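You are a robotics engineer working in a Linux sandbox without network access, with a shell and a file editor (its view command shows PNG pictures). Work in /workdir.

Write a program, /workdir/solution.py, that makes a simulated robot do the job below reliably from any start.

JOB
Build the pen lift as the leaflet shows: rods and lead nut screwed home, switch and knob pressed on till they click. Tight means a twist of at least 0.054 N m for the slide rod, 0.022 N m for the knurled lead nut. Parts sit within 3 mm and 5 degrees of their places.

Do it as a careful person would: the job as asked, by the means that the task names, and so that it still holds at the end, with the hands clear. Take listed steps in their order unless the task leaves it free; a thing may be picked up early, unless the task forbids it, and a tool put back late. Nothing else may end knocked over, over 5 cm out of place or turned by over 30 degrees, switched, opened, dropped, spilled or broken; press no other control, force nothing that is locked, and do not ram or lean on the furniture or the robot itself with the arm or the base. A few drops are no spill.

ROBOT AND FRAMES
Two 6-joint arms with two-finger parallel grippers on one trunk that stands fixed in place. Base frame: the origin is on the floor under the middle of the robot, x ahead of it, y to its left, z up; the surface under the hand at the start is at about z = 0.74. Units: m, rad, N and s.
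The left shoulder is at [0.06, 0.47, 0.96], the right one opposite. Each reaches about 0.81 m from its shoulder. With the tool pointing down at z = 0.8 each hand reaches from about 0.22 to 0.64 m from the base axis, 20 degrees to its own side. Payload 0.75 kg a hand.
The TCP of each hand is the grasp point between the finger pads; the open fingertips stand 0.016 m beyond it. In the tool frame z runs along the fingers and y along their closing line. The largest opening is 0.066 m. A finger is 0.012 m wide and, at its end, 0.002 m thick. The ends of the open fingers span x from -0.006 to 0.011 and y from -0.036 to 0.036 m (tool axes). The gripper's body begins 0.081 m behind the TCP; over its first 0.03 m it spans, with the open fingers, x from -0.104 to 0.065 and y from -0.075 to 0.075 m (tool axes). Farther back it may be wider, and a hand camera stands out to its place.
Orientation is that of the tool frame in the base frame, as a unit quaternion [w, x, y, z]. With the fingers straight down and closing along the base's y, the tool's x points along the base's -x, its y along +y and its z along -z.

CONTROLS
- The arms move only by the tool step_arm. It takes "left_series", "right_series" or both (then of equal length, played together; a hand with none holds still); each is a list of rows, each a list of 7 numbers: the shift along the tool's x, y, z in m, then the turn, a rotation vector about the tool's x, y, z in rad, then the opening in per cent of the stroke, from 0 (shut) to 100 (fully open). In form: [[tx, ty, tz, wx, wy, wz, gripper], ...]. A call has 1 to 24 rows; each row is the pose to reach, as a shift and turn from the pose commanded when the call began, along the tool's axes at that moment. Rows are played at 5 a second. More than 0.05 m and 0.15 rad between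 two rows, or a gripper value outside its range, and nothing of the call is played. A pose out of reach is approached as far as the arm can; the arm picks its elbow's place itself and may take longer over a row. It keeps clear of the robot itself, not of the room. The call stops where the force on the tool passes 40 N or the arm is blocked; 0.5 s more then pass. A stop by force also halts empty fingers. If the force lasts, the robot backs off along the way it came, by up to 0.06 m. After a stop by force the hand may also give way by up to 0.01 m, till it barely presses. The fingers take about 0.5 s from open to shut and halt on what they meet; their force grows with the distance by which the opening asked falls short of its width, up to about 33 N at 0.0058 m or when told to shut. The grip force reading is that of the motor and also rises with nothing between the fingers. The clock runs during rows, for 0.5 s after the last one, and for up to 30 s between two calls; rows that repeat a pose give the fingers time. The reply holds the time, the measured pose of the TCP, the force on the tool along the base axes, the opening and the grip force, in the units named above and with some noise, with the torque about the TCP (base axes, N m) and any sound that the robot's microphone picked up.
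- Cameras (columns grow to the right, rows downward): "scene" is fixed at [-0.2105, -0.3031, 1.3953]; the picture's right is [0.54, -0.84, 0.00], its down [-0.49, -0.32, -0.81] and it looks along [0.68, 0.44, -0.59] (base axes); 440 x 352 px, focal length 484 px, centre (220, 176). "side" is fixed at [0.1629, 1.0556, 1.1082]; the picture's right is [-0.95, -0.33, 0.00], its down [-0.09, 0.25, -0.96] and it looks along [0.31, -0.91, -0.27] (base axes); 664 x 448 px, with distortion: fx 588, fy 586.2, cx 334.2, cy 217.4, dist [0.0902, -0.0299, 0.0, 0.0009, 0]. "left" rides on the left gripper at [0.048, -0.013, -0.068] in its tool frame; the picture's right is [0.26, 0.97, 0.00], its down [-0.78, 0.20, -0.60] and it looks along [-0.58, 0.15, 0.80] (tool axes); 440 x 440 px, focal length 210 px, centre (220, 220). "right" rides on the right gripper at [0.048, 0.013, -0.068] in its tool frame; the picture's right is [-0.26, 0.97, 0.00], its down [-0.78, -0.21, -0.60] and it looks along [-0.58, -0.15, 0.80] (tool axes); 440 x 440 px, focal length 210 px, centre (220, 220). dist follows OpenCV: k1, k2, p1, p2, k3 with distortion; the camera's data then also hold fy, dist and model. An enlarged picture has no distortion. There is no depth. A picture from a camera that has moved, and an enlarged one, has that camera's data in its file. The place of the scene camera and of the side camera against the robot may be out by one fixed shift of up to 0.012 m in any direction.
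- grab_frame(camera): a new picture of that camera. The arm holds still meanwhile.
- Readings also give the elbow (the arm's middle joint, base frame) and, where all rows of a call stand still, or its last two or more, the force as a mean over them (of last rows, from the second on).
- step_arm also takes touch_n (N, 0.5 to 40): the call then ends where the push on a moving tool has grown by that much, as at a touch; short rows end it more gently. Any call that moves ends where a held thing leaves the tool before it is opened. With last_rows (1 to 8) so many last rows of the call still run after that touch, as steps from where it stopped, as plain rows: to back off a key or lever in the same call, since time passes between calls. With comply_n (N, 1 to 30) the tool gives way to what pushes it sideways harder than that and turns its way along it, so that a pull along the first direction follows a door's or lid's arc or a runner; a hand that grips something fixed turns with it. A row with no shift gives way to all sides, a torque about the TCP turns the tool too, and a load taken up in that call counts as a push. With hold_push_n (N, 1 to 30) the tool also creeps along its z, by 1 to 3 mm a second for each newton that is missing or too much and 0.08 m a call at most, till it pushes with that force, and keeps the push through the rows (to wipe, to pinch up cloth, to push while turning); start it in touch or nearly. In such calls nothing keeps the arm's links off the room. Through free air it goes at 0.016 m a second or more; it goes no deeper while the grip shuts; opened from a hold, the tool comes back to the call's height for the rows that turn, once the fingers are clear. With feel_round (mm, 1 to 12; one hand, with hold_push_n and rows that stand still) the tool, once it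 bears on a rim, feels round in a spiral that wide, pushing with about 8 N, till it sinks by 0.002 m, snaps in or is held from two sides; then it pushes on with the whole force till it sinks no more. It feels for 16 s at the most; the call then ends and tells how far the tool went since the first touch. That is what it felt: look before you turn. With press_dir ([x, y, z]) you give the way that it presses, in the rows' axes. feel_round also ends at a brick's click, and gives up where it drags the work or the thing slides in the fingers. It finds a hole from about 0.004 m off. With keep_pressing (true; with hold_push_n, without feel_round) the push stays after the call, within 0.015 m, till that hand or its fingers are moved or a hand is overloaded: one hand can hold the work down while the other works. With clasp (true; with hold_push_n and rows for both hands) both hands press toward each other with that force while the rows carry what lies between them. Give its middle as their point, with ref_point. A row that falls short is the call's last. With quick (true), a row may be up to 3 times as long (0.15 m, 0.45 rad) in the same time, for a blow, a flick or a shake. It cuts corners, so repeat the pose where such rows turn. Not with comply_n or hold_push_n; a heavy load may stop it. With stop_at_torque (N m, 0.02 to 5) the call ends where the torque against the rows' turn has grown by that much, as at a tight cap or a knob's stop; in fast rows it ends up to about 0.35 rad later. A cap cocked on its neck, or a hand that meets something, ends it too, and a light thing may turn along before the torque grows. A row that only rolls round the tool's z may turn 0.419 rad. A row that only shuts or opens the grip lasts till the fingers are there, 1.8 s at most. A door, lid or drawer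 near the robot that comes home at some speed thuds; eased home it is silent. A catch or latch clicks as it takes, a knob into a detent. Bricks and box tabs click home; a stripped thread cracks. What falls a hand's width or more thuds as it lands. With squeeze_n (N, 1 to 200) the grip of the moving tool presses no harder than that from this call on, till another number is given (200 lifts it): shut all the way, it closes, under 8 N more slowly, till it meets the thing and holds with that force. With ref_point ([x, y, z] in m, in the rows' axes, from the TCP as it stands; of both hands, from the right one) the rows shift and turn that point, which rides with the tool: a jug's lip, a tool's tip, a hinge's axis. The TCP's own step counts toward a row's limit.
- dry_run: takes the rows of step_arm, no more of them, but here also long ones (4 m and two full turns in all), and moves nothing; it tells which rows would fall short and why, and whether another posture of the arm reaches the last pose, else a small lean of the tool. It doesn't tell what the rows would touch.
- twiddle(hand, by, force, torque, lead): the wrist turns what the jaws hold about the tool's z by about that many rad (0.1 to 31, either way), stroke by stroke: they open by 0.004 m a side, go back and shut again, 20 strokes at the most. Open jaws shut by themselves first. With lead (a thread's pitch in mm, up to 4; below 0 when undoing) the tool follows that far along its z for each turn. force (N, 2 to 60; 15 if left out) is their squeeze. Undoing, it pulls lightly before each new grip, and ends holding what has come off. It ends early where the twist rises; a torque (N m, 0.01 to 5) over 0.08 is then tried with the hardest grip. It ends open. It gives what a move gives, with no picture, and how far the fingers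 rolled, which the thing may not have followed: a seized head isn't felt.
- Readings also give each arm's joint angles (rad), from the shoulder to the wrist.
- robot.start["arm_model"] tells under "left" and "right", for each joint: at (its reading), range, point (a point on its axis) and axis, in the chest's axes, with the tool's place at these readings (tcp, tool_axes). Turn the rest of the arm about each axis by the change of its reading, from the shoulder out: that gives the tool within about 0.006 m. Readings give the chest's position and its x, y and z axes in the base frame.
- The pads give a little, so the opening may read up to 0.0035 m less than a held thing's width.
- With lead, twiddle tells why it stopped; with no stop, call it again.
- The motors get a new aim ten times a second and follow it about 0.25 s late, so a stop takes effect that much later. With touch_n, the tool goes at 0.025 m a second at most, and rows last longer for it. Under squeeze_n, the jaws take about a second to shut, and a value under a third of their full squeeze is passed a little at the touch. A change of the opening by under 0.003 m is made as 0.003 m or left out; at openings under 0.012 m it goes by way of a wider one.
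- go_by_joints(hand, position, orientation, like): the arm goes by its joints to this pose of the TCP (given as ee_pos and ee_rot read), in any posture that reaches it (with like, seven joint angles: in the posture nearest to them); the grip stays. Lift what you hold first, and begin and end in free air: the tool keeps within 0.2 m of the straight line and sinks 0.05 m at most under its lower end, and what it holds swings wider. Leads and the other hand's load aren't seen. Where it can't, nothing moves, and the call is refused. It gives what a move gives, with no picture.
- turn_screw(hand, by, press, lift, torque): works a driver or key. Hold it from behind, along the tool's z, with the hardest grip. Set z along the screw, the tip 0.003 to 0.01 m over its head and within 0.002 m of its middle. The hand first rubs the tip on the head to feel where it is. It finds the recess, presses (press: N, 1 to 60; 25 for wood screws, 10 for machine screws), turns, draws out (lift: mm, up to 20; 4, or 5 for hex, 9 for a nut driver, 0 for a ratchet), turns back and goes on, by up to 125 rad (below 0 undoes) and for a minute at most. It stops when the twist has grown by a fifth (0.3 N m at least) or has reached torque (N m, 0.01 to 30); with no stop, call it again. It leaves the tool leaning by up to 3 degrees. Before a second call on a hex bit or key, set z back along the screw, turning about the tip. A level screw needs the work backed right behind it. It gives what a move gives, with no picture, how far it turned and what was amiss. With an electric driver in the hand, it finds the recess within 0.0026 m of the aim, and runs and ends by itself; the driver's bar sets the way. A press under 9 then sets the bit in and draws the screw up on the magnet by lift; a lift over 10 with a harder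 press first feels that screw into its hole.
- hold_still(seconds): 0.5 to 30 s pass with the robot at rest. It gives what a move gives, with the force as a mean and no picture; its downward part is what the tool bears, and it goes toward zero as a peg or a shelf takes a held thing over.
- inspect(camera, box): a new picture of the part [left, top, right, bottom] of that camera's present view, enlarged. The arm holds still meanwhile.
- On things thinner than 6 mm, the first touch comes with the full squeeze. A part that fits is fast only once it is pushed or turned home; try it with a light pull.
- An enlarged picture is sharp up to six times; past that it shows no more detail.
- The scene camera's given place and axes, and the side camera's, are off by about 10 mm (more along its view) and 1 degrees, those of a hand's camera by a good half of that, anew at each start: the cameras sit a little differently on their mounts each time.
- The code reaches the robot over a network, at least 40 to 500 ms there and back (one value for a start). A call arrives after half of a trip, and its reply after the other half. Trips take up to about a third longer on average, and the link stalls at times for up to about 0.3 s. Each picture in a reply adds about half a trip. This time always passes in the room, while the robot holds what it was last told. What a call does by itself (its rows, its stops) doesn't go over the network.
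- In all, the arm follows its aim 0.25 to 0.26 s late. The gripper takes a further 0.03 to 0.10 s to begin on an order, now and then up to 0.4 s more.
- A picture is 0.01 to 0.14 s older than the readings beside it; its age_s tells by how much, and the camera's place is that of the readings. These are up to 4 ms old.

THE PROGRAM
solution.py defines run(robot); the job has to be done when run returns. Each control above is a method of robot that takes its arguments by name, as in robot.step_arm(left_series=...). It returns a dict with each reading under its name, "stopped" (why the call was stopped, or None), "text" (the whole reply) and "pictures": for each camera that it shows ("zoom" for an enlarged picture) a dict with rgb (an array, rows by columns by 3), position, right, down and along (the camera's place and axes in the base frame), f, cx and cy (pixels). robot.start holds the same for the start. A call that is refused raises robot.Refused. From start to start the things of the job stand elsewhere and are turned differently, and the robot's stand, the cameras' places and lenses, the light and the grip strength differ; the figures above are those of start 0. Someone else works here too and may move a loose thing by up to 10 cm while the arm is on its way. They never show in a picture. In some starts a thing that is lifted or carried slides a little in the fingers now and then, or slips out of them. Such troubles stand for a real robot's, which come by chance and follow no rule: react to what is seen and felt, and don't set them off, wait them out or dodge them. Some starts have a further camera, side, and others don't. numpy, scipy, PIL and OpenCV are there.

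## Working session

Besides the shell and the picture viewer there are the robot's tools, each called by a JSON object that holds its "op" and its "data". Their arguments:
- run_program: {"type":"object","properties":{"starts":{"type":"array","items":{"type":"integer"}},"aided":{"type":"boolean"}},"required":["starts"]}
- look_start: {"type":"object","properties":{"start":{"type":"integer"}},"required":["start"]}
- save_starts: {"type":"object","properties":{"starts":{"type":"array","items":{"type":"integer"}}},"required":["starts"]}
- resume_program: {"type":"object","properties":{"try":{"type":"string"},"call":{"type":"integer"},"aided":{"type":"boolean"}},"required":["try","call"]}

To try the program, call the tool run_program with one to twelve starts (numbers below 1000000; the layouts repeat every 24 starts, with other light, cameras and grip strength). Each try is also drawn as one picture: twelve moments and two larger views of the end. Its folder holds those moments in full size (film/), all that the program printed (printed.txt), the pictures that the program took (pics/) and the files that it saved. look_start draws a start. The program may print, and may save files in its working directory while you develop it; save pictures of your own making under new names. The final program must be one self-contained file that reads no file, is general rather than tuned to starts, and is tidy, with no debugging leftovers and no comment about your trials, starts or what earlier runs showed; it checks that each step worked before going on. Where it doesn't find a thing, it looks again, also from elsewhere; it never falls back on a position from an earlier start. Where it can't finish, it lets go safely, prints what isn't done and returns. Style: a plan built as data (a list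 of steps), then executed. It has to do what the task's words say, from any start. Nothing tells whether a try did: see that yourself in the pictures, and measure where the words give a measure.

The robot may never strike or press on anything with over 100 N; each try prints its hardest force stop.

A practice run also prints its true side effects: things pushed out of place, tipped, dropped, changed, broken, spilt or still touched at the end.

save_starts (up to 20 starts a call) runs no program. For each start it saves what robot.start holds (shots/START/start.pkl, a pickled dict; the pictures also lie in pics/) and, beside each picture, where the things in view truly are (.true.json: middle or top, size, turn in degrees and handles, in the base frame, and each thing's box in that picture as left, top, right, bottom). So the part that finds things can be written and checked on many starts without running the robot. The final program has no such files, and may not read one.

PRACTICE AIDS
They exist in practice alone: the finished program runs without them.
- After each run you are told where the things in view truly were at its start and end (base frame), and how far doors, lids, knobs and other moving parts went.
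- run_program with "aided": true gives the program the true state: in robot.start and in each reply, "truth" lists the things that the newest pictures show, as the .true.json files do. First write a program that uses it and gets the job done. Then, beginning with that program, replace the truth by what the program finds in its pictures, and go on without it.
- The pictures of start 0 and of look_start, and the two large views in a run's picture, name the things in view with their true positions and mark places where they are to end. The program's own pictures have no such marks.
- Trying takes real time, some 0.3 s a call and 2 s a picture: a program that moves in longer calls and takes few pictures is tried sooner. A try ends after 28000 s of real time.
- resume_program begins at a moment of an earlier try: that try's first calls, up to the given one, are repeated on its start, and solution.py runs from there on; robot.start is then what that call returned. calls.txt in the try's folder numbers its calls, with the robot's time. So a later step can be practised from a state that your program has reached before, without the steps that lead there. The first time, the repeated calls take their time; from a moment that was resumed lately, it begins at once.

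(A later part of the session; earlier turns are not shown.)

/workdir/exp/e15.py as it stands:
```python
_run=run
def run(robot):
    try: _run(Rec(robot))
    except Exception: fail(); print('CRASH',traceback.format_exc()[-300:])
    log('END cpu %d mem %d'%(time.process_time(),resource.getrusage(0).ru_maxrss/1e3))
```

View /workdir/view/m1.png

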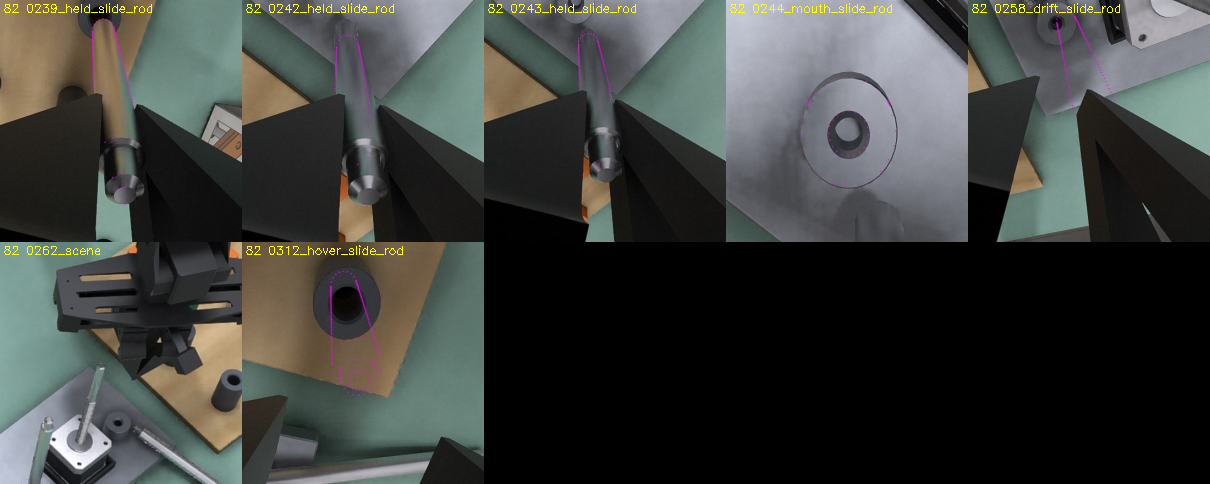

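View /workdir/view/m.png

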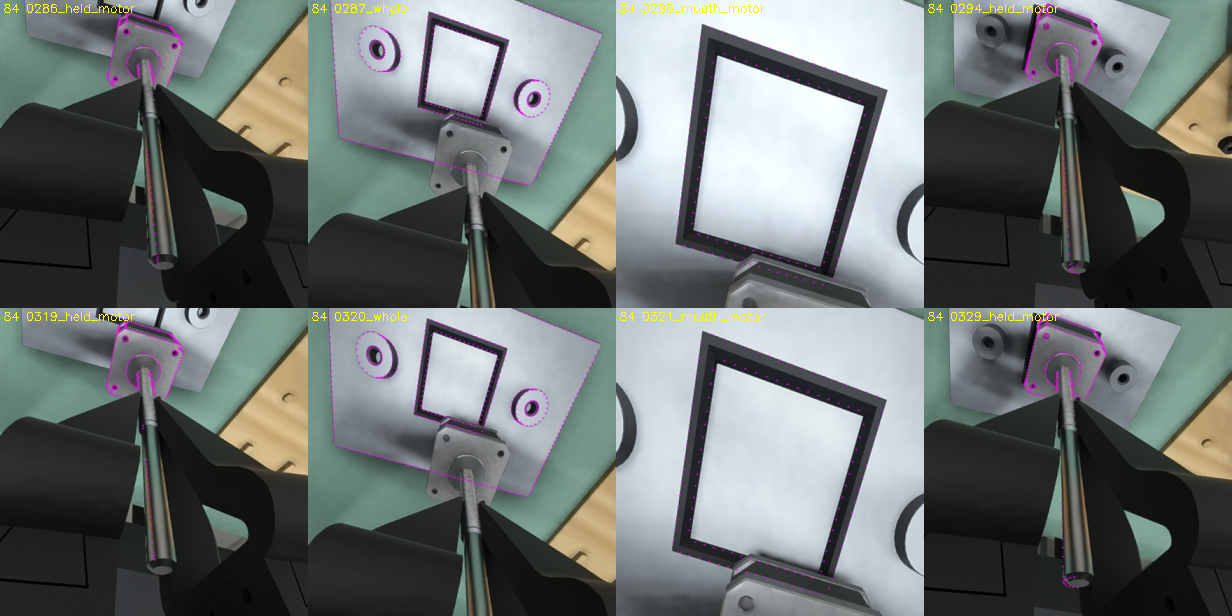

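```bash
cd /workdir; wc -l src/*.py exp/rec.py exp/e15.py; cat tools/mk.sh; cat src/m_build.py
```

```text
   145 src/a_kin.py
   355 src/b_fit.py
    67 src/c_hand.py
   207 src/d_arm.py
   143 src/e_parts.py
   117 src/f_survey.py
   168 src/g_bench.py
    39 src/h_plan.py
   221 src/i_grasp.py
   287 src/j_find.py
   182 src/k_look.py
   434 src/m_build.py
    62 exp/rec.py
     5 exp/e15.py
  2432 total
#!/bin/bash
cd /workdir; cat src/*.py exp/rec.py exp/$1.py > solution.py; python3 -c "import ast;ast.parse(open('solution.py').read())"


# ---------------------------------------------------------------- taking parts up and setting them down

class Handler(Surveyor):
    def __init__(self, robot):
        super().__init__(robot)
        self.fitting = None

    def pick(self, grasp):
        arm, thing, kind = grasp.arm, grasp.thing, grasp.thing.kind
        log("== pick", kind.name, arm.hand, "cost", grasp.cost, "lean", np.degrees(lean_of(grasp.hold)), "tilt", np.degrees(tilt_of(thing.pose)))  #D
        self.travel(arm, grasp.hover, grasp.opening)
        view = arm.look_at(apply(thing.pose, kind.shape.skin), 12 * MM)
        lies_flat = abs(np.sin(2 * tilt_of(thing.pose))) < 0.01 and kind.name not in HOLDERS
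        doubt = spread(4, 0.5, 3, 0.5) if lies_flat else spread(4, 2, 3, 0.5)
        fit = best_fit([view], kind.shape, [thing.pose], doubt, screens=self.bench.solids(thing))
        show("hover " + kind.name, view, kind.shape, fit, thing.pose)  #D
        if fit.support < 0.3:
            raise Trouble(f"the {kind.name} is not where it was", thing)
        pinch = apply(inv(grasp.hold), PADS)
        thing.pose, goal = fit.pose, fit.pose @ inv(grasp.hold)
        if kind.folds == 0 and tilt_of(fit.pose) < 0.1:
            goal = shifted(grasp.pose, apply(goal, PADS) - apply(grasp.pose, PADS))
        arm.settle(shifted(goal, grasp.up * (grasp.over + 6 * MM)), within=1.5 * MM, tries=2)
        miss = arm.settle(goal, within=0.8 * MM, tries=3)
        arm.grip(0)
        log("gripped", miss / MM, arm.width / MM, arm.reply[arm.hand + "_finger_force"])  #D
        if abs(arm.width + 1.3 * MM - grasp.width) > 2.5 * MM:
            raise Trouble(f"the {kind.name} is not between the fingers", thing)
        arm.load, thing.hold, thing.width = thing, inv(arm.pose) @ thing.pose, arm.width
        thing.hold[1, 3] -= apply(thing.hold, pinch)[1]
        if kind is not BASE:
            self.withdraw(arm, 55 * MM if kind.name in HOLDERS else HOVER)
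            self.check_hold(arm)
        return arm

    def check_hold(self, arm):
        """Measures how the part sits in the fingers."""
        thing, kind = arm.load, arm.load.kind
        doubt = np.r_[np.array([3, 0.15, 3]) * MM, np.radians([1, 5, 2 if kind.folds else 0.5])]
        for reach, tips, slides in ((4, (0, -0.06, 0.06, -0.15, 0.15), (0,)), (10, np.arange(-6, 7) * 0.1, (0, -6, 6))):
            view = arm.look_at(apply(arm.pose @ thing.hold, kind.shape.skin), (reach + 3) * MM).seen_from(arm.mount)
            guesses = [nudged(thing.hold, np.r_[0, 0, z * MM, 0, a, 0], PADS) for a in tips for z in slides]
            fit = best_fit([view], kind.shape, guesses, doubt, reach * MM, pivot=apply(inv(thing.hold), PADS),
                           keep=reach, cell=0.5 * MM)
            show("held " + kind.name, view, kind.shape, fit, thing.hold)  #D
            if fit.support > (0.4 if reach == 4 else 0.25):
                thing.hold = fit.pose
                return
        raise Trouble(f"the {kind.name} does not sit well in the fingers", thing)

    def withdraw(self, arm, height):
        """Lifts the hand straight up, as far towards this height as it reaches."""
        if not arm.aim_known:
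            arm.restate_aim()
        for pose in (shifted(arm.pose, EZ * h) for h in np.arange(height, 0, -4 * MM)):
            if arm.joints_for(pose, 0.993) is not None:
                return arm.glide(pose, step=7 * MM)

    def let_go(self, arm, gap=9 * MM):
        arm.grip(max(arm.width, arm.load.width if arm.load else 0) + gap, squeeze_n=200)
        if arm.load:
            arm.load.hold = arm.load = None

    def sighting_pose(self, arm, entry, target):
        """A pose near the entry from which the camera sees the target past the held part."""
        shape = arm.load.kind.shape
        ring = target + (24 if arm.load.kind is MOTOR else 9) * MM * np.array([heading(a * np.pi / 4) for a in range(8)])
        best = np.inf, shifted(entry, EZ * 10 * MM)
        for d, a in [(d, a) for d in (0.015, 0.03, 0.045) for a in np.arange(12) * np.pi / 6]:
            pose = shifted(entry, d * heading(a) + EZ * 16 * MM)
            if arm.joints_for(pose) is None:
                continue
            held, lens = pose @ arm.load.hold, arm.lens(pose)
            hidden = np.any([other.hides(apply(inv(at), lens.pose[:3, 3]), apply(inv(at), ring + EZ * 3 * MM), MM)
                             for other, at in ((shape, held), (self.bench.assembly(), self.bench.base.pose))], 0)
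            room = min(self.bench.room(arm, [pose], arm.width), self.bench.gaps(balls_at(held, shape.skin)).min() - 2 * MM)
            cost = (10 * np.mean(hidden | ~lens.shows(lens.project(ring), 20)) + 3 * tightness(room) + d / 0.03
                    + 2 * angle_between(lens.pose[:3, 3] - target, EZ))
            best = (cost, pose) if cost < best[0] else best
        return best[1]

    def line_up(self, arm, shape, pose, place, entry):
        """Brings the held part near the entry to its place on a shape; returns the tool's pose with the part there."""
        thing, seat = arm.load, inv(pose) @ place
        mouth = seat[:3, 3] + EZ * entry
        self.travel(arm, self.sighting_pose(arm, shifted(place @ inv(thing.hold), EZ * entry), apply(pose, mouth)))
        self.check_hold(arm)
        held = [(thing.kind.shape, arm.pose @ thing.hold)]
        if thing.kind.folds:
            view = arm.look_at(apply(pose, shape.skin), 8 * MM)
            fit = best_fit([view], shape, [pose], spread(3, 0.01, 1, 0.5), 6 * MM, held)
            show("whole", view, shape, fit, pose)  #D
            pose = fit.pose if fit.support > 0.35 and fit.count > 60 else pose
        radius = (38 if thing.kind is MOTOR else 18) * MM
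        view = arm.look(apply(pose, mouth), radius)
        fit = best_fit([view], shape.near(mouth, radius), [pose], spread(2, 0.01, 0.3, 0.05), 6 * MM, held, mouth,
                       cell=0.35 * MM)
        show("mouth " + thing.kind.name, view, shape.near(mouth, radius), fit, pose)  #D
        if fit.support < 0.3:
            raise Trouble(f"the place for the {thing.kind.name} is not to be seen")
        return fit.pose @ seat @ inv(thing.hold)

    @staticmethod
    def height(arm, home):
        """How far the held part still is above its place."""
        return ((arm.pose - home) @ arm.load.hold)[2, 3]

    def enter(self, arm, home, entry, depth=2.5 * MM):
        """Lowers the part past a height at which it may catch, feeling round with a light push if it does."""
        tip = arm.load.hold[:3, 3]
        if self.height(arm, home) > entry + 6 * MM:
            arm.glide(shifted(home, EZ * (entry + 4 * MM)), False, 7 * MM)
        arm.glide(shifted(home, EZ * (entry - 1.5 * MM)), False, 2 * MM, push=2.0)
        log("entered", entry / MM, (apply(arm.pose, tip) - apply(home, tip) - EZ * entry) / MM)  #D
        for radius in (2.5 * MM, 4 * MM):
            if self.height(arm, home) > entry - depth:
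                self.wiggle(arm, home, radius)
                log("wiggled", (apply(arm.pose, tip) - apply(home, tip) - EZ * entry) / MM)  #D
        if self.height(arm, home) > entry - depth:
            self.check_hold(arm)  #D
            raise Trouble(f"the {arm.load.kind.name} does not go in")

    def wiggle(self, arm, home, radius):
        centre = shifted(home, EZ * (self.height(arm, home) - 1.5 * MM))
        tip = apply(centre, arm.load.hold[:3, 3])
        twist = 10 * radius * (arm.load.kind in (MOTOR, SWITCH)) + 4 * radius * (arm.load.kind is BRIDGE)
        spiral = [nudged(centre, np.r_[radius * s * heading(18 * s), EZ * twist * np.sin(29 * s)], tip)
                  for s in np.linspace(0.1, 1, 19)]
        arm.follow([arm.reach(pose) for pose in spiral + [centre]], False, arm.push)

    def slide_in(self, arm, home, entries):
        if len(entries) and self.height(arm, home) > entries[0]:
            miss = arm.settle(shifted(home, EZ * (entries[0] + 5 * MM)), arm.load.hold[:3, 3], 0.7 * MM, 5)
            log("over entry", miss / MM)  #D
        for entry in entries:
            if self.height(arm, home) > entry - 2.5 * MM:
                self.enter(arm, home, entry, 2.5 * MM if entry > 7.6 * MM or arm.load.kind in (MOTOR, BEARING) else -3.5 * MM)

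    def put_down(self, arm):
        thing, bench = arm.load, self.bench
        way = way_down(bench, arm, thing, thing.hold, arm.width, self.left)
        if way is None:
            raise Trouble(f"there is no place to set the {thing.kind.name} down")
        log("put down", way[0], way[1][:3, 3] / MM)  #D
        if thing.kind.name in HOLDERS and way[1][2, 2] > 0.9:
            depth = (35.4 if thing.kind is ROD else 42.5) * MM
            home = self.line_up(arm, *bench.fixtures[0], way[1], depth)
            self.slide_in(arm, home, [depth, depth - 10 * MM])
        else:
            self.travel(arm, shifted(way[1] @ inv(thing.hold), EZ * 0.02))
            self.check_hold(arm)
            home = way[1] @ inv(thing.hold)
        arm.glide(home, False, 5 * MM, push=1.0)
        thing.pose = plainest(thing.kind, shifted(way[1], ((arm.pose - home) @ thing.hold)[:3, 3] * [1, 1, 0]))
        self.let_go(arm, 12 * MM)
        self.withdraw(arm, max(HOVER, thing.pose[2, 3] + thing.kind.height - arm.pose[2, 3] + 0.025))

    def choose(self, things, step=None):
        """A grasp of one of these parts or, failing that, of a loose part that is in the way."""
        bench = self.bench
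        grasp = best_grasp(bench, self.arms, [t for t in things if not bench.is_covered(t)], step)
        neighbours = sorted(((o.distance(t.middle), i) for t in things for i, o in enumerate(bench.loose()) if o is not t))
        for other in [bench.loose()[i] for distance, i in neighbours[:4] if distance < 0.12]:
            if grasp is None and best_grasp(bench, self.arms, [t for t in things if t is not other], step, other):
                grasp = best_grasp(bench, self.arms, [other])
        grasp = grasp or best_grasp(bench, self.arms, things, step)
        if grasp is None:
            raise Trouble(f"there is no room to take the {things[0].kind.name}", things[0])
        return grasp

    def empty_hand(self, arm):
        """Sets down what a hand holds and lifts the hand clear; returns a part that has fallen out of it."""
        bench, thing = self.bench, arm.load
        if thing and arm.width > thing.width - 3 * MM and thing is not bench.base and not thing.turns:
            if bench.base.distance(apply(arm.pose, PADS) * [1, 1, 0] + EZ * bench.level) < 0.01:
                self.withdraw(arm, bench.level + 0.18 - (arm.pose @ thing.hold)[2, 3])
            self.fitting = None
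            return self.put_down(arm)
        if thing and thing is not bench.base and not self.fitting:
            thing.pose = arm.pose @ thing.hold
        if arm.opening == 0:
            self.let_go(arm)
        if arm.pose[2, 3] < bench.level + 0.2:
            self.withdraw(arm, 0.06)
        return None if self.fitting else thing

    def recover(self, trouble):
        """Brings both hands up and empty again, and looks for whatever is no longer where it was."""
        bench = self.bench
        lost = {trouble.thing, *[self.empty_hand(arm) for arm in self.arms]} - {None, bench.base}
        bench.things = [t for t in bench.things if t not in lost]
        for thing in lost:
            self.look_for(thing.kind, np.r_[thing.middle[:2], bench.level])
        if not lost:
            self.find_base()

    def attempt(self, action, *arguments, tries=14):
        """Repeats an action until it reports that it is done, putting things right after each trouble."""
        trouble = None
        for _ in range(tries):
            try:
                if trouble:
                    self.recover(trouble)
                    trouble = None
                if action(*arguments):
                    return
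            except (Trouble, self.robot.Refused) as error:
                print(f"Trying again: {error}.")
                fail(); peek(self, self.left.pose[:3, 3], 0.1, ("scene",))  #D
                trouble = error if isinstance(error, Trouble) else Trouble(str(error))
        raise trouble or Trouble("it takes too many moves")

    def finish(self):
        for arm in self.arms:
            for action in (self.empty_hand, self.park):
                try:
                    action(arm)
                except (Trouble, self.robot.Refused) as error:
                    print(f"While clearing away: {error}.")


# ---------------------------------------------------------------- building

class Builder(Handler):
    def prepare(self):
        """Uncovers hidden parts, clears the ground round the pen lift, and draws the base within reach."""
        bench = self.bench
        for cover in bench.loose(BRIDGE) + bench.loose(CARRIAGE):
            if any(bench.lacks(step.kind) for step in PLAN) and not cover.moved:
                place = cover.middle
                self.put_down(self.pick(self.choose([cover])))
                cover.moved = norm(cover.middle - place) > 0.01
                self.search(self.overview(place))
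                return False
        goal = working_place(bench, self.left)
        way = np.vstack([apply(blend(bench.base.pose, goal, s), BASE.shape.skin) for s in np.linspace(0, 1, 5)])
        bench.planned = [(bench.assembly(PLAN), goal)]
        moves = norm(goal - bench.base.pose) > 0.012
        for thing in bench.loose():
            if thing.kind.name in HOLDERS or thing.moved or norm(thing.middle - goal[:3, 3]) > 0.2:
                continue
            in_the_way = moves and thing.kind.shape.distance(apply(inv(thing.pose), way)).min() < 0.008
            with bench.as_planned():
                grasp = best_grasp(bench, self.arms, [thing])
            if in_the_way or thing.kind is not MOTOR and (grasp is None or grasp.cost > 3.5):
                arm = self.pick(self.choose([thing]))
                arm.load.moved = True
                self.put_down(arm)
                return False
        if moves:
            grasps = (g for arm in self.arms for g in grasps_of(arm, bench.base)
                      if arm.joints_for(goal @ inv(g.hold)) is not None and g.is_free(bench))
            grasp = next(grasps, None)
            if grasp is None:
                raise Trouble("there is no room to take the base")
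            arm = self.pick(grasp)
            arm.glide(goal @ inv(bench.base.hold), False, 4 * MM)
            bench.move_base(goal)
            self.let_go(arm)
            self.withdraw(arm, HOVER)
        self.find_base()
        return True

    def fit_part(self, step):
        """One move of a part towards its place; True once it is there and fast."""
        bench = self.bench
        if self.fitting:
            return self.check_fit(step, *self.fitting)
        if not bench.loose(step.kind):
            self.look_for(step.kind)
        if not bench.loose(step.kind):
            raise GivingUp(f"no {step.kind.name} is to be found")
        grasp = self.choose(bench.loose(step.kind), step)
        arm, thing = self.pick(grasp), grasp.thing
        way = arm is self.left and thing.kind is step.kind and way_in(bench, arm, step, thing.hold, arm.width)
        if way:
            _, seat, fall = way
            home = self.line_up(arm, bench.assembly(), bench.base.pose, bench.base.pose @ seat, step.entries[0])
            self.fitting = thing, seat, fall, grasp.hold
            self.drive_home(arm, home, step, fall)
        else:
            self.put_down(arm)
        return False

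    def drive_home(self, arm, home, step, fall):
        thing = arm.load
        thing.is_fast = step.finish == "release"
        self.slide_in(arm, home, step.entries[step.entries > fall + bool(thing.turns)])
        thing.is_fast = getattr(self, step.finish)(arm, shifted(home, EZ * fall), step)
        self.withdraw(arm, 0.045)

    def check_fit(self, step, thing, seat, fall, hold):
        """Looks whether the part is home; takes hold of it again if it isn't."""
        arm, bench = self.left, self.bench
        thing.pose = bench.base.pose @ seat
        seen = self.height_in_place(thing, seat, step.entries[0])
        if seen is None:
            self.fitting = None
            raise Trouble(f"the {step.kind.name} is not in its place", thing)
        height, view = seen
        if thing.kind is MOTOR and label_shares([tint(view)], thing.pose)[0] < 0.3:
            if not turn_to_label(thing, [view] + self.close_ups([thing])):
                self.fitting = None
                return False
        if thing.is_fast and height < (2 if step.finish == "release" else 1.5) * MM:
            thing.seat, self.fitting = seat, None
            bench.move_base(bench.base.pose)
            return True
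        log("again", height / MM, thing.is_fast)  #D
        thing.pose = shifted(bench.base.pose @ seat, EZ * height)
        home = bench.base.pose @ seat @ inv(hold)
        self.travel(arm, shifted(home, EZ * (max(step.entries[0], height + 0.03) + 0.01)), thing.width + 12 * MM)
        arm.settle(shifted(home, EZ * max(height, fall)), within=MM, tries=2)
        arm.grip(0)
        if abs(arm.width - thing.width) > 2.5 * MM:
            raise Trouble(f"the {step.kind.name} is not between the fingers")
        arm.load, thing.hold = thing, inv(arm.pose) @ thing.pose
        if thing.turns:
            thing.turns = float(np.clip(THREAD_TURNS - (height - 0.5 * MM) / step.lead, 0, thing.turns))
        self.drive_home(arm, shifted(arm.pose, -EZ * height), step, fall)
        return False

    def release(self, arm, home, step):
        arm.glide(home, False, 5 * MM, push=1.5)
        log("down", ((arm.pose - home) @ arm.load.hold)[:3, 3] / MM)  #D
        if self.height(arm, home) > 3 * MM:
            self.wiggle(arm, home, 2.5 * MM)
            arm.glide(home, False, 5 * MM, push=1.5)
            log("down again", ((arm.pose - home) @ arm.load.hold)[:3, 3] / MM)  #D
        self.let_go(arm)
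        return True

    def screw(self, arm, home, step):
        """Turns the part down its thread, the last of the way in short strokes, till the fingers slip round it."""
        thing, side = arm.load, arm.kin.side
        place, angle, height = home @ thing.hold, arm.reach(home)[5], self.height(arm, home)
        short, twists = 7 * MM / thing.width, []

        def pose_at(roll, h):
            return place @ frame(EZ * h, turn(-EZ * side * (roll - angle))) @ inv(thing.hold)

        def rolls_within(by):
            """The wrist's angles over a turn by this much, as far as its range and the room allow."""
            end = np.clip(arm.q[5] + side * by, -2.9, 2.9)
            rolls = np.linspace(arm.q[5], end, 2 + int(abs(end - arm.q[5]) / 0.12))
            rooms = [self.bench.room(arm, [pose_at(roll, height + 4 * MM)], arm.width) for roll in rolls[1:]]
            return rolls[:1 + [room is None or room < -1.5 * MM for room in rooms + [None]].index(True)]

        def sweep(by, sink=0.0, push=0.0):
            rolls = rolls_within(by)
            turns = np.abs(rolls - rolls[0]) / (2 * np.pi)
            poses = [pose_at(roll, height - sink * n) for roll, n in zip(rolls, turns)]
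            arm.follow([arm.reach(pose) for pose in poses[::-3][::-1]], False, push, quick=True)
            return turns[-1]

        if not thing.turns:
            thing.turns = 0.01
            thing.turns += sweep(6, step.lead, push=2.0)
            height = self.height(arm, home)
            arm.glide(pose_at(arm.q[5], height + 4 * MM), False)
            log("pulled", thing.turns, height / MM, (self.height(arm, home) - height) / MM)  #D
            if self.height(arm, home) > height + 2.7 * MM:
                thing.turns = 0.0
                raise Trouble(f"the thread of the {thing.kind.name} has not caught")
        for _ in range(50):
            twist = arm.reply[arm.hand + "_torque"][2]
            arm.grip(thing.width + 7 * MM, squeeze_n=200)
            twists.append(twist * (thing.turns > THREAD_TURNS - 0.5))
            log("turned", thing.turns, ((arm.pose @ thing.hold)[:3, 3] - place[:3, 3]) / MM, twist, arm.reply["left_torque"][2])  #D
            is_tight = thing.turns > THREAD_TURNS + 0.4 and np.mean(twists[-5:]) > 0.075
            if is_tight or thing.turns > THREAD_TURNS + 1.2:
                break
            stroke = max(2 * np.pi * (THREAD_TURNS - 0.2 - thing.turns), short)
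            if np.ptp(rolls_within(stroke)) < min(stroke, 2) - 0.05:
                sweep(-6)
                at = shifted(place, EZ * max(THREAD_TURNS - thing.turns, 0) * step.lead)
                place = shifted(place, self.drift_of(arm, thing.kind, at))
                arm.settle(pose_at(arm.q[5], height), within=0.8 * MM, tries=1)
            arm.grip(0, squeeze_n=step.squeeze)
            if abs(arm.width - thing.width) > 3 * MM:
                raise Trouble(f"the {thing.kind.name} is not between the fingers")
            sink = step.lead * (thing.turns < THREAD_TURNS)
            turns = sweep(stroke, sink)
            thing.turns, height = thing.turns + turns, height - turns * sink
        self.let_go(arm, 0)
        return thing.turns > THREAD_TURNS

    def drift_of(self, arm, kind, pose):
        """How far to the side of a pose on the pen lift a part is seen."""
        view = arm.look_at(apply(pose, kind.shape.skin), 7 * MM)
        screens = [(self.bench.assembly(), self.bench.base.pose)]
        fit = best_fit([view], kind.shape, [pose], spread(2, 0.3, 0.1, 0.5), 5 * MM, screens,
                       apply(inv(pose) @ arm.pose, PADS), cell=0.5 * MM)
        show("drift " + kind.name, view, kind.shape, fit, pose)  #D
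        return (fit.pivot - apply(arm.pose, PADS)) * [1, 1, 0] * (fit.support > 0.4)

    def press(self, arm, home, step):
        """Presses the part on until it clicks: first in the grip, then with the fingertips on its top."""
        thing, place = arm.load, home @ arm.load.hold
        arm.clicked = False
        arm.glide(home, False, 2 * MM, push=2.0)
        self.wiggle(arm, home, 2 * MM)
        height = self.height(arm, home)
        log("press from", height / MM)  #D
        arm.press_until_click(shifted(home, EZ * height), 12)
        self.let_go(arm)
        if not arm.clicked:
            self.withdraw(arm, 0.02)
            y = arm.pose[:3, 1] if thing.kind.folds == 0 else place[:3, 1] * np.sign(place[:3, 1] @ arm.pose[:3, 1] + 1e-9)
            R = tool_axes(np.arctan2(y[0], -y[1]))
            top = frame(place[:3, 3] + EZ * ((14.9 if thing.kind is SWITCH else 16) * MM + height) - R @ PADS, R)
            arm.grip(9.5 * MM)
            arm.settle(shifted(top, EZ * 6 * MM), within=0.8 * MM)
            arm.glide(top, False, 2 * MM, push=2.0)
            arm.press_until_click(shifted(top, EZ * (arm.pose - top)[2, 3]), 27)
        return arm.clicked


def run(robot):
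    builder, left = Builder(robot), list(PLAN)
    try:
        builder.survey()
        save(builder, "s")  #D
        builder.attempt(builder.prepare, tries=16)
        while left:
            save(builder, len(PLAN) - len(left))  #D
            builder.attempt(builder.fit_part, left[0])
            print(f"Step {left[0].number}: the {left.pop(0).kind.name} is in place.")
    except (Trouble, GivingUp, robot.Refused) as error:
        print(f"Stopping: {error}. Not fitted: {', '.join(step.kind.name for step in left)}.")
        fail()  #D
    builder.finish()
```

```bash
cd /workdir; cat src/d_arm.py; cat exp/rec.py exp/e15.py
```

```text
# ---------------------------------------------------------------- one arm

class Trouble(Exception):
    """A move or a check did not go as it should; `thing` is a part whose place is now in doubt."""

    def __init__(self, what, thing=None):
        super().__init__(what)
        self.thing = thing


class GivingUp(Exception):
    """Trying again would not help."""


def picture_pose(picture):
    return frame(picture["position"], nearest_rotation(np.array([picture[k] for k in ("right", "down", "along")]).T))


class Arm:
    """An arm with its hand camera. Poses are true ones: the joint readings plus calibrated offsets."""
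    # How far a joint rests from its aim (sag) and lags behind it (slack), in rad; the shoulder's grow with its load.
    SAG = np.array([0.0, 3.0, 7.0, 0.0, 1.0, 0.0]) * 1e-3
    SLACK = np.array([2.8, 8.5, 8.5, 3.2, 4.0, 3.0]) * 1e-3
    LOAD_SAG, LOAD_SLACK = np.eye(6)[1] * 3.0e-3, np.eye(6)[1] * 1.85e-3
    STIFFNESS = np.array([180.0, 180.0, 240.0, 65.0, 65.0, 65.0])

    def __init__(self, robot, hand):
        self.robot, self.hand = robot, hand
        self.kin = Kinematics(robot.start, hand)
        self.offsets = np.zeros(6)
        self.bias = np.zeros((2, 6))
        self.opening, self.clicked, self.mat = STROKE, False, None
        self.take(robot.start)
        self.aim, self.aim_known = self.q, False
        picture = robot.start["pictures"][hand]
        self.given_mount, self.pictures = inv(self.reading) @ picture_pose(picture), 1
        self.mount, self.mount_support = fit_camera_mount(picture, self.given_mount, self.width)
        self.whole, self.whole_width = View(picture, self.mount), None
        self.load, self.push = None, 0.0

    def take(self, reply):
        w, x, y, z = reply[self.hand + "_ee_rot"]
        self.reply = reply
        self.clicked |= any(sound in str(reply.get("heard")) for sound in ("snap", "click"))
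        self.reading = frame(reply[self.hand + "_ee_pos"], Rotation.from_quat([x, y, z, w]).as_matrix())
        self.width = reply[self.hand + "_gripper_width"]
        q = self.kin.inverse(self.reading, 1.0, -1.0)
        self.q = np.array(reply[self.hand + "_joint angles"])[self.kin.JOINTS] if q is None else q

    def pose_at(self, q):
        return self.kin.forward(q + self.offsets)

    @property
    def pose(self):
        return self.pose_at(self.q)

    def joints_for(self, pose, stretch=0.985):
        """Joint readings at which the tool truly has this pose, or None if the arm can't hold it well."""
        q = self.kin.inverse(pose, stretch, 0.08)
        return None if q is None or q[4] < 0.2 or abs(q[3]) > 2.0 else q - self.offsets

    def reach(self, pose):
        q = self.joints_for(pose, 0.997)
        if q is None:
            raise Trouble(f"the {self.hand} arm can't reach there")
        return q

    def lag(self, q, direction):
        """Reading minus aim for joints that last moved in this direction (-1 to 1 each)."""
        T, points, _ = self.kin.chain(q)
        levers = (np.array([points[2], points[3], points[3] + 0.09 * T[:3, 2]]) - points[0])
        load = 9.81 * np.dot([0.75, 0.35, 0.8], levers @ heading(self.kin.side * q[0]))
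        learnt = (self.bias[0] * (1 - direction) + self.bias[1] * (1 + direction)) / 2
        return self.SAG + self.LOAD_SAG * load - direction * (self.SLACK + self.LOAD_SLACK * load) + learnt

    def aim_for(self, q, direction, push):
        """The motors' aim that holds these readings while the tool presses down with `push` newtons."""
        down = push - (self.load.kind.weight if self.load else 0.0)
        return q - self.lag(q, direction) - down * self.kin.jacobian(q)[2] / self.STIFFNESS

    def restate_aim(self):
        """Tell the motors an absolute aim again; needed in free air at the start and after a stop."""
        aim = self.q - self.lag(self.q, 0)
        T = self.kin.forward(aim)
        x, y, z, w = Rotation.from_matrix(T[:3, :3]).as_quat().tolist()
        self.take(self.robot.go_by_joints(hand=self.hand, position=T[:3, 3].tolist(), orientation=[w, x, y, z],
                                          like=np.insert(aim, 2, 0).tolist()))
        self.aim, self.aim_known = aim, True

    def play(self, aims, **options):
        """Send the motors through these aims, with rows in between where they lie too far apart."""
        rows = [self.aim]
        for aim in aims:
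            last = rows[-1]
            step = self.kin.jacobian((aim + last) / 2) @ (aim - last)
            n = int(max(norm(step[:3]) / 0.04, norm(step[3:]) / (0.4 if options.get("quick") else 0.135))) + 1
            rows += [last + (aim - last) * (i + 1) / n for i in range(n)]
        for first in range(1, len(rows), 24):
            back = inv(self.kin.forward(self.aim))
            steps = [back @ self.kin.forward(aim) for aim in rows[first:first + 24]]
            series = [[*T[:3, 3].tolist(), *turn_vector(T[:3, :3]).tolist(), 100 * self.opening / STROKE]
                      for T in steps]
            self.take(self.robot.step_arm(**{self.hand + "_series": series}, **options))
            self.aim = rows[first + len(steps) - 1]
            if self.reply["stopped"]:
                self.aim, self.aim_known = self.q - self.lag(self.q, 0), False
                raise Trouble(f"the {self.hand} arm was stopped: {self.reply['stopped']}")

    def follow(self, path, learn=True, push=0.0, **options):
        """Move through joint readings, taking up the joints' slack first and easing into the last one."""
        path = [self.q, *path]
        last = path[-1] - path[-2]
        directions = [np.clip((b - a) / 0.0008, -1, 1) for a, b in zip(path, path[1:])]
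        under_way = min(push, self.push)
        aims = [self.aim_for(self.q, 0, force) for force in np.arange(self.push - 4, under_way, -4)]
        aims += [self.aim_for(self.q, 0.85 * directions[0], under_way)]
        aims += [self.aim_for(q, d, under_way) for q, d in zip(path[1:], directions)]
        size = max(np.abs(last).max(), 1e-6)
        aims[-1:] = [aims[-1] - last * min(share, most / size) for share, most in ((0.4, 0.03), (0.1, 0.006), (0, 0))]
        aims += [self.aim_for(path[-1], directions[-1], force)
                 for force in np.linspace(under_way, push, 1 + int(np.ceil((push - under_way) / 1.5)))[1:]]
        self.push = push
        self.play(aims, **options)
        if learn:
            miss = np.clip(self.q - path[-1], -0.008, 0.008)
            self.bias += 0.12 * miss * np.abs(directions[-1]) + 0.25 * miss * np.clip(
                [-directions[-1], directions[-1]], 0, 1)

    def line_to(self, pose, step=12 * MM):
        here = self.pose
        n = int(max(norm(pose[:3, 3] - here[:3, 3]) / step,
                    norm(turn_vector(pose[:3, :3] @ here[:3, :3].T)) / 0.12)) + 1
        return [self.reach(blend(here, pose, (i + 1) / n)) for i in range(n)]

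    def glide(self, pose, learn=True, step=12 * MM, push=0.0):
        self.follow(self.line_to(pose, step), learn, push)

    def settle(self, pose, point=PADS, within=0.5 * MM, tries=6):
        """Move to a pose, then correct until the given point of the tool is where it belongs."""
        self.glide(pose)
        for _ in range(tries):
            miss = apply(pose, point) - apply(self.pose, point)
            if norm(miss * [1, 1, 0.5]) < within:
                break
            skew = norm(turn_vector(pose[:3, :3] @ self.pose[:3, :3].T))
            self.glide(pose if skew > 0.015 else shifted(self.pose, miss))
        return apply(pose, point) - apply(self.pose, point)

    def press_until_click(self, pose, most):
        """Bears down harder and harder at a pose, up to `most` newtons, and eases off again."""
        q = self.reach(pose)
        downward = -np.clip(self.kin.jacobian(q)[2] / 0.1, -1, 1)
        try:
            while not self.clicked and self.push < most:
                forces = np.linspace(self.push, min(self.push + 3, most), 4)
                self.push = forces[-1]
                self.play([self.aim_for(q, downward, force) for force in forces])
                log("pressed", self.push, (self.pose - pose)[:3, 3] / MM, self.reply["left_ft_force"])  #D
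        except Trouble:
            fail()  #D
            self.restate_aim()
            self.push = 0.0
        self.follow([self.q], False)

    def grip(self, opening, **options):
        self.opening = float(np.clip(opening, 0, STROKE))
        self.play([self.aim] * 3, **options)

    def look(self, point=None, radius=None):
        """A picture from the hand camera: the whole view, or enlarged round a point."""
        if point is None:
            return self.view_of(self.robot.grab_frame(camera=self.hand)["pictures"][self.hand])
        return self.look_at(point[None], radius)

    def lens(self, pose=None):
        """The camera's whole view as it would be at a tool pose."""
        if self.whole_width != self.width:
            self.whole.pose, self.whole_width = self.mount, self.width
            self.whole.free = free_of_fingers(self.whole, self.width)
        return self.whole.seen_from((self.pose if pose is None else pose) @ self.mount)

    def look_at(self, points, margin):
        lens = self.lens()
        uv = np.vstack([lens.project(points + side * margin * unit(np.cross(points - lens.pose[:3, 3], axis)))
                        for axis in lens.pose[:3, :2].T for side in (-1, 1)])
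        uv = np.clip(uv, 0, lens.size)
        return self.look_in((uv.min(0) + uv.max(0)) / 2, np.ptp(uv, axis=0).max())

    def look_in(self, centre, side):
        full = self.whole.size.min()
        side = int(np.clip(side, full / 6 + 1, full - 2))
        left, top = np.clip(np.asarray(centre) - side / 2, 0, full - side).astype(int).tolist()
        return self.view_of(self.robot.inspect(camera=self.hand,
                                               box=[left, top, left + side, top + side])["pictures"]["zoom"])

    def view_of(self, picture):
        given = picture_pose(picture)
        self.pictures += 1
        self.given_mount = blend(self.given_mount, inv(self.reading) @ given, 1 / self.pictures)
        q = self.kin.inverse(given @ inv(self.given_mount), 1.0, -1.0)
        self.q = self.q if q is None else q
        view = View(picture, self.mount)
        view.free = free_of_fingers(view, self.width)
        view.arm, view.q, view.pose = self, self.q, self.pose @ self.mount
        return view

import pickle, os, traceback, resource
np.set_printoptions(precision=1,suppress=True,linewidth=200)
REC=None
class Rec:
    """dev only: logs every call and reply"""
    def __init__(s, robot):
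        global REC; REC=s
        s.r=robot; s.start=robot.start; s.Refused=robot.Refused; s.tag=''; s.n=0; s.clock=0; s.last=robot.start; s.truth=[]
        s.f=open('calls.pkl','wb'); pickle.dump(('start','',{},robot.start),s.f); s.log=open('log.txt','w'); os.makedirs('dbg',exist_ok=True)
    def __getattr__(s,name):
        def call(**kw):
            r=getattr(s.r,name)(**kw); s.n+=1; s.last=r; s.clock=r.get('clock',s.clock); s.truth=r.get('truth') or s.truth
            q=dict(r); q['pictures']={k:dict(p,rgb=cv2.imencode('.jpg',np.asarray(p['rgb'])[:,:,::-1],[cv2.IMWRITE_JPEG_QUALITY,97,cv2.IMWRITE_JPEG_SAMPLING_FACTOR,cv2.IMWRITE_JPEG_SAMPLING_FACTOR_444])[1]) for k,p in (r.get('pictures') or {}).items()}
            pickle.dump((name,s.tag,kw,q),s.f); s.f.flush()
            extra={k:v for k,v in r.items() if not k.startswith(('left_','right_','chest','left joints','right joints','stopped in','stops so far')) and k not in('text','clock','truth','pictures','arm_model') and v}
            if extra: log('   **',name,extra)
            return r
        return call
def log(*a):
    t=' '.join('%.2f'%x if isinstance(x,(float,np.floating)) else str(x) for x in a)
    if REC is None: print(t)
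    else: REC.log.write('%d %ds %s\n'%(REC.n,REC.clock,t)); REC.log.flush()
def show(tag,view,shape,fit,guess):
    loc=apply(inv(fit.pose),fit.pivot) if hasattr(fit,'pivot') else np.zeros(3)
    log(tag,'sup %.2f n %d'%(fit.support,fit.count),(apply(fit.pose,loc)-apply(guess,loc))/MM,np.degrees(turn_vector(fit.pose[:3,:3]@guess[:3,:3].T)))
    im=view.rgb[:,:,::-1].copy()
    for u in visible_edges(view,shape,fit.pose)[2]: cv2.circle(im,tuple((u*16).astype(int).tolist()),8,(255,0,255),-1,cv2.LINE_AA,4)
    if REC: cv2.imwrite('dbg/%04d_%s.jpg'%(REC.n,tag.replace(' ','_')),im)
    else: SHOWN.append((tag,im))
SHOWN=[]; TOLD={}
KINDS={k.name:k for k in list(globals().values()) if isinstance(k,Kind)}
def state_of(B):
    b=B.bench
    return dict(arms=[{k:v for k,v in a.__dict__.items() if isinstance(v,(np.ndarray,float,int,bool,np.bool_))}|dict(load=b.things.index(a.load) if a.load else None) for a in B.arms],
        things=[(t.kind.name,{k:v for k,v in t.__dict__.items() if k!='kind'}) for t in b.things],fix=[p for s,p in b.fixtures],planned=[p for s,p in b.planned],start=B.robot.start,
        bench={k:v for k,v in b.__dict__.items() if isinstance(v,(np.ndarray,float))},extra={k:v for k,v in B.__dict__.items() if isinstance(v,(np.ndarray,float))})
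def save(B,name):
    pickle.dump(state_of(B),open('state_%s.pkl'%name,'wb')); log('SAVED',name,'at call',REC.n,'cpu %d mem %d'%(time.process_time(),resource.getrusage(0).ru_maxrss/1e3))
def restore(robot,path):
    S=pickle.load(open(path,'rb')); now=robot.start; robot.start=S['start']; B=Builder(robot); b=B.bench; b.__dict__.update(S['bench']); B.__dict__.update(S['extra'])
    b.fixtures=list(zip([holder_board_shape(),peg_board_shape(),leaflet_shape()],S['fix']))
    for n,d in S['things']:
        t=Thing(KINDS[n],None); t.__dict__.update(d); b.things.append(t)
    b.base=b.fitted(BASE)[0]; b.planned=[(b.assembly(PLAN),p) for p in S.get('planned',[])]
    for a,d in zip(B.arms,S['arms']):
        a.__dict__.update(d); a.load=None if d['load'] is None else b.things[d['load']]; a.whole_width=None
        if now and 'left_ee_pos' in now: a.take(now)
    return B
def told(*names):
    for t in REC.truth:
        if any(n in t['name'] for n in names) and TOLD.get((t['name'],*t['centre']))!=t['yaw']:
            TOLD[(t['name'],*t['centre'])]=t['yaw']; log('   true',t['name'],t['centre'],t['yaw'],'tilt',t['tilt'],t['foot_top_z'])
def peek(B,point,r=0.06,cams=('scene','side')):
    for c in cams:
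        p=B.robot.start['pictures'].get(c)
        if not p: continue
        v=View(p,picture_pose(p)); u=v.project(point); h=max(r*v.f/v.depth(point),30)
        box=[int(max(0,u[0]-h)),int(max(0,u[1]-h)),int(min(v.size[0],u[0]+h)),int(min(v.size[1],u[1]+h))]
        cv2.imwrite('dbg/%04d_%s.jpg'%(REC.n+1,c),np.asarray(REC.inspect(camera=c,box=box)['pictures']['zoom']['rgb'])[:,:,::-1])
def fail():
    log(' | '.join(l.strip() for l in traceback.format_exc().split('\n') if l.strip() and not l.startswith('    ')).replace('File "solution.py", ',''))
_run=run
def run(robot):
    try: _run(Rec(robot))
    except Exception: fail(); print('CRASH',traceback.format_exc()[-300:])
    log('END cpu %d mem %d'%(time.process_time(),resource.getrusage(0).ru_maxrss/1e3))
```

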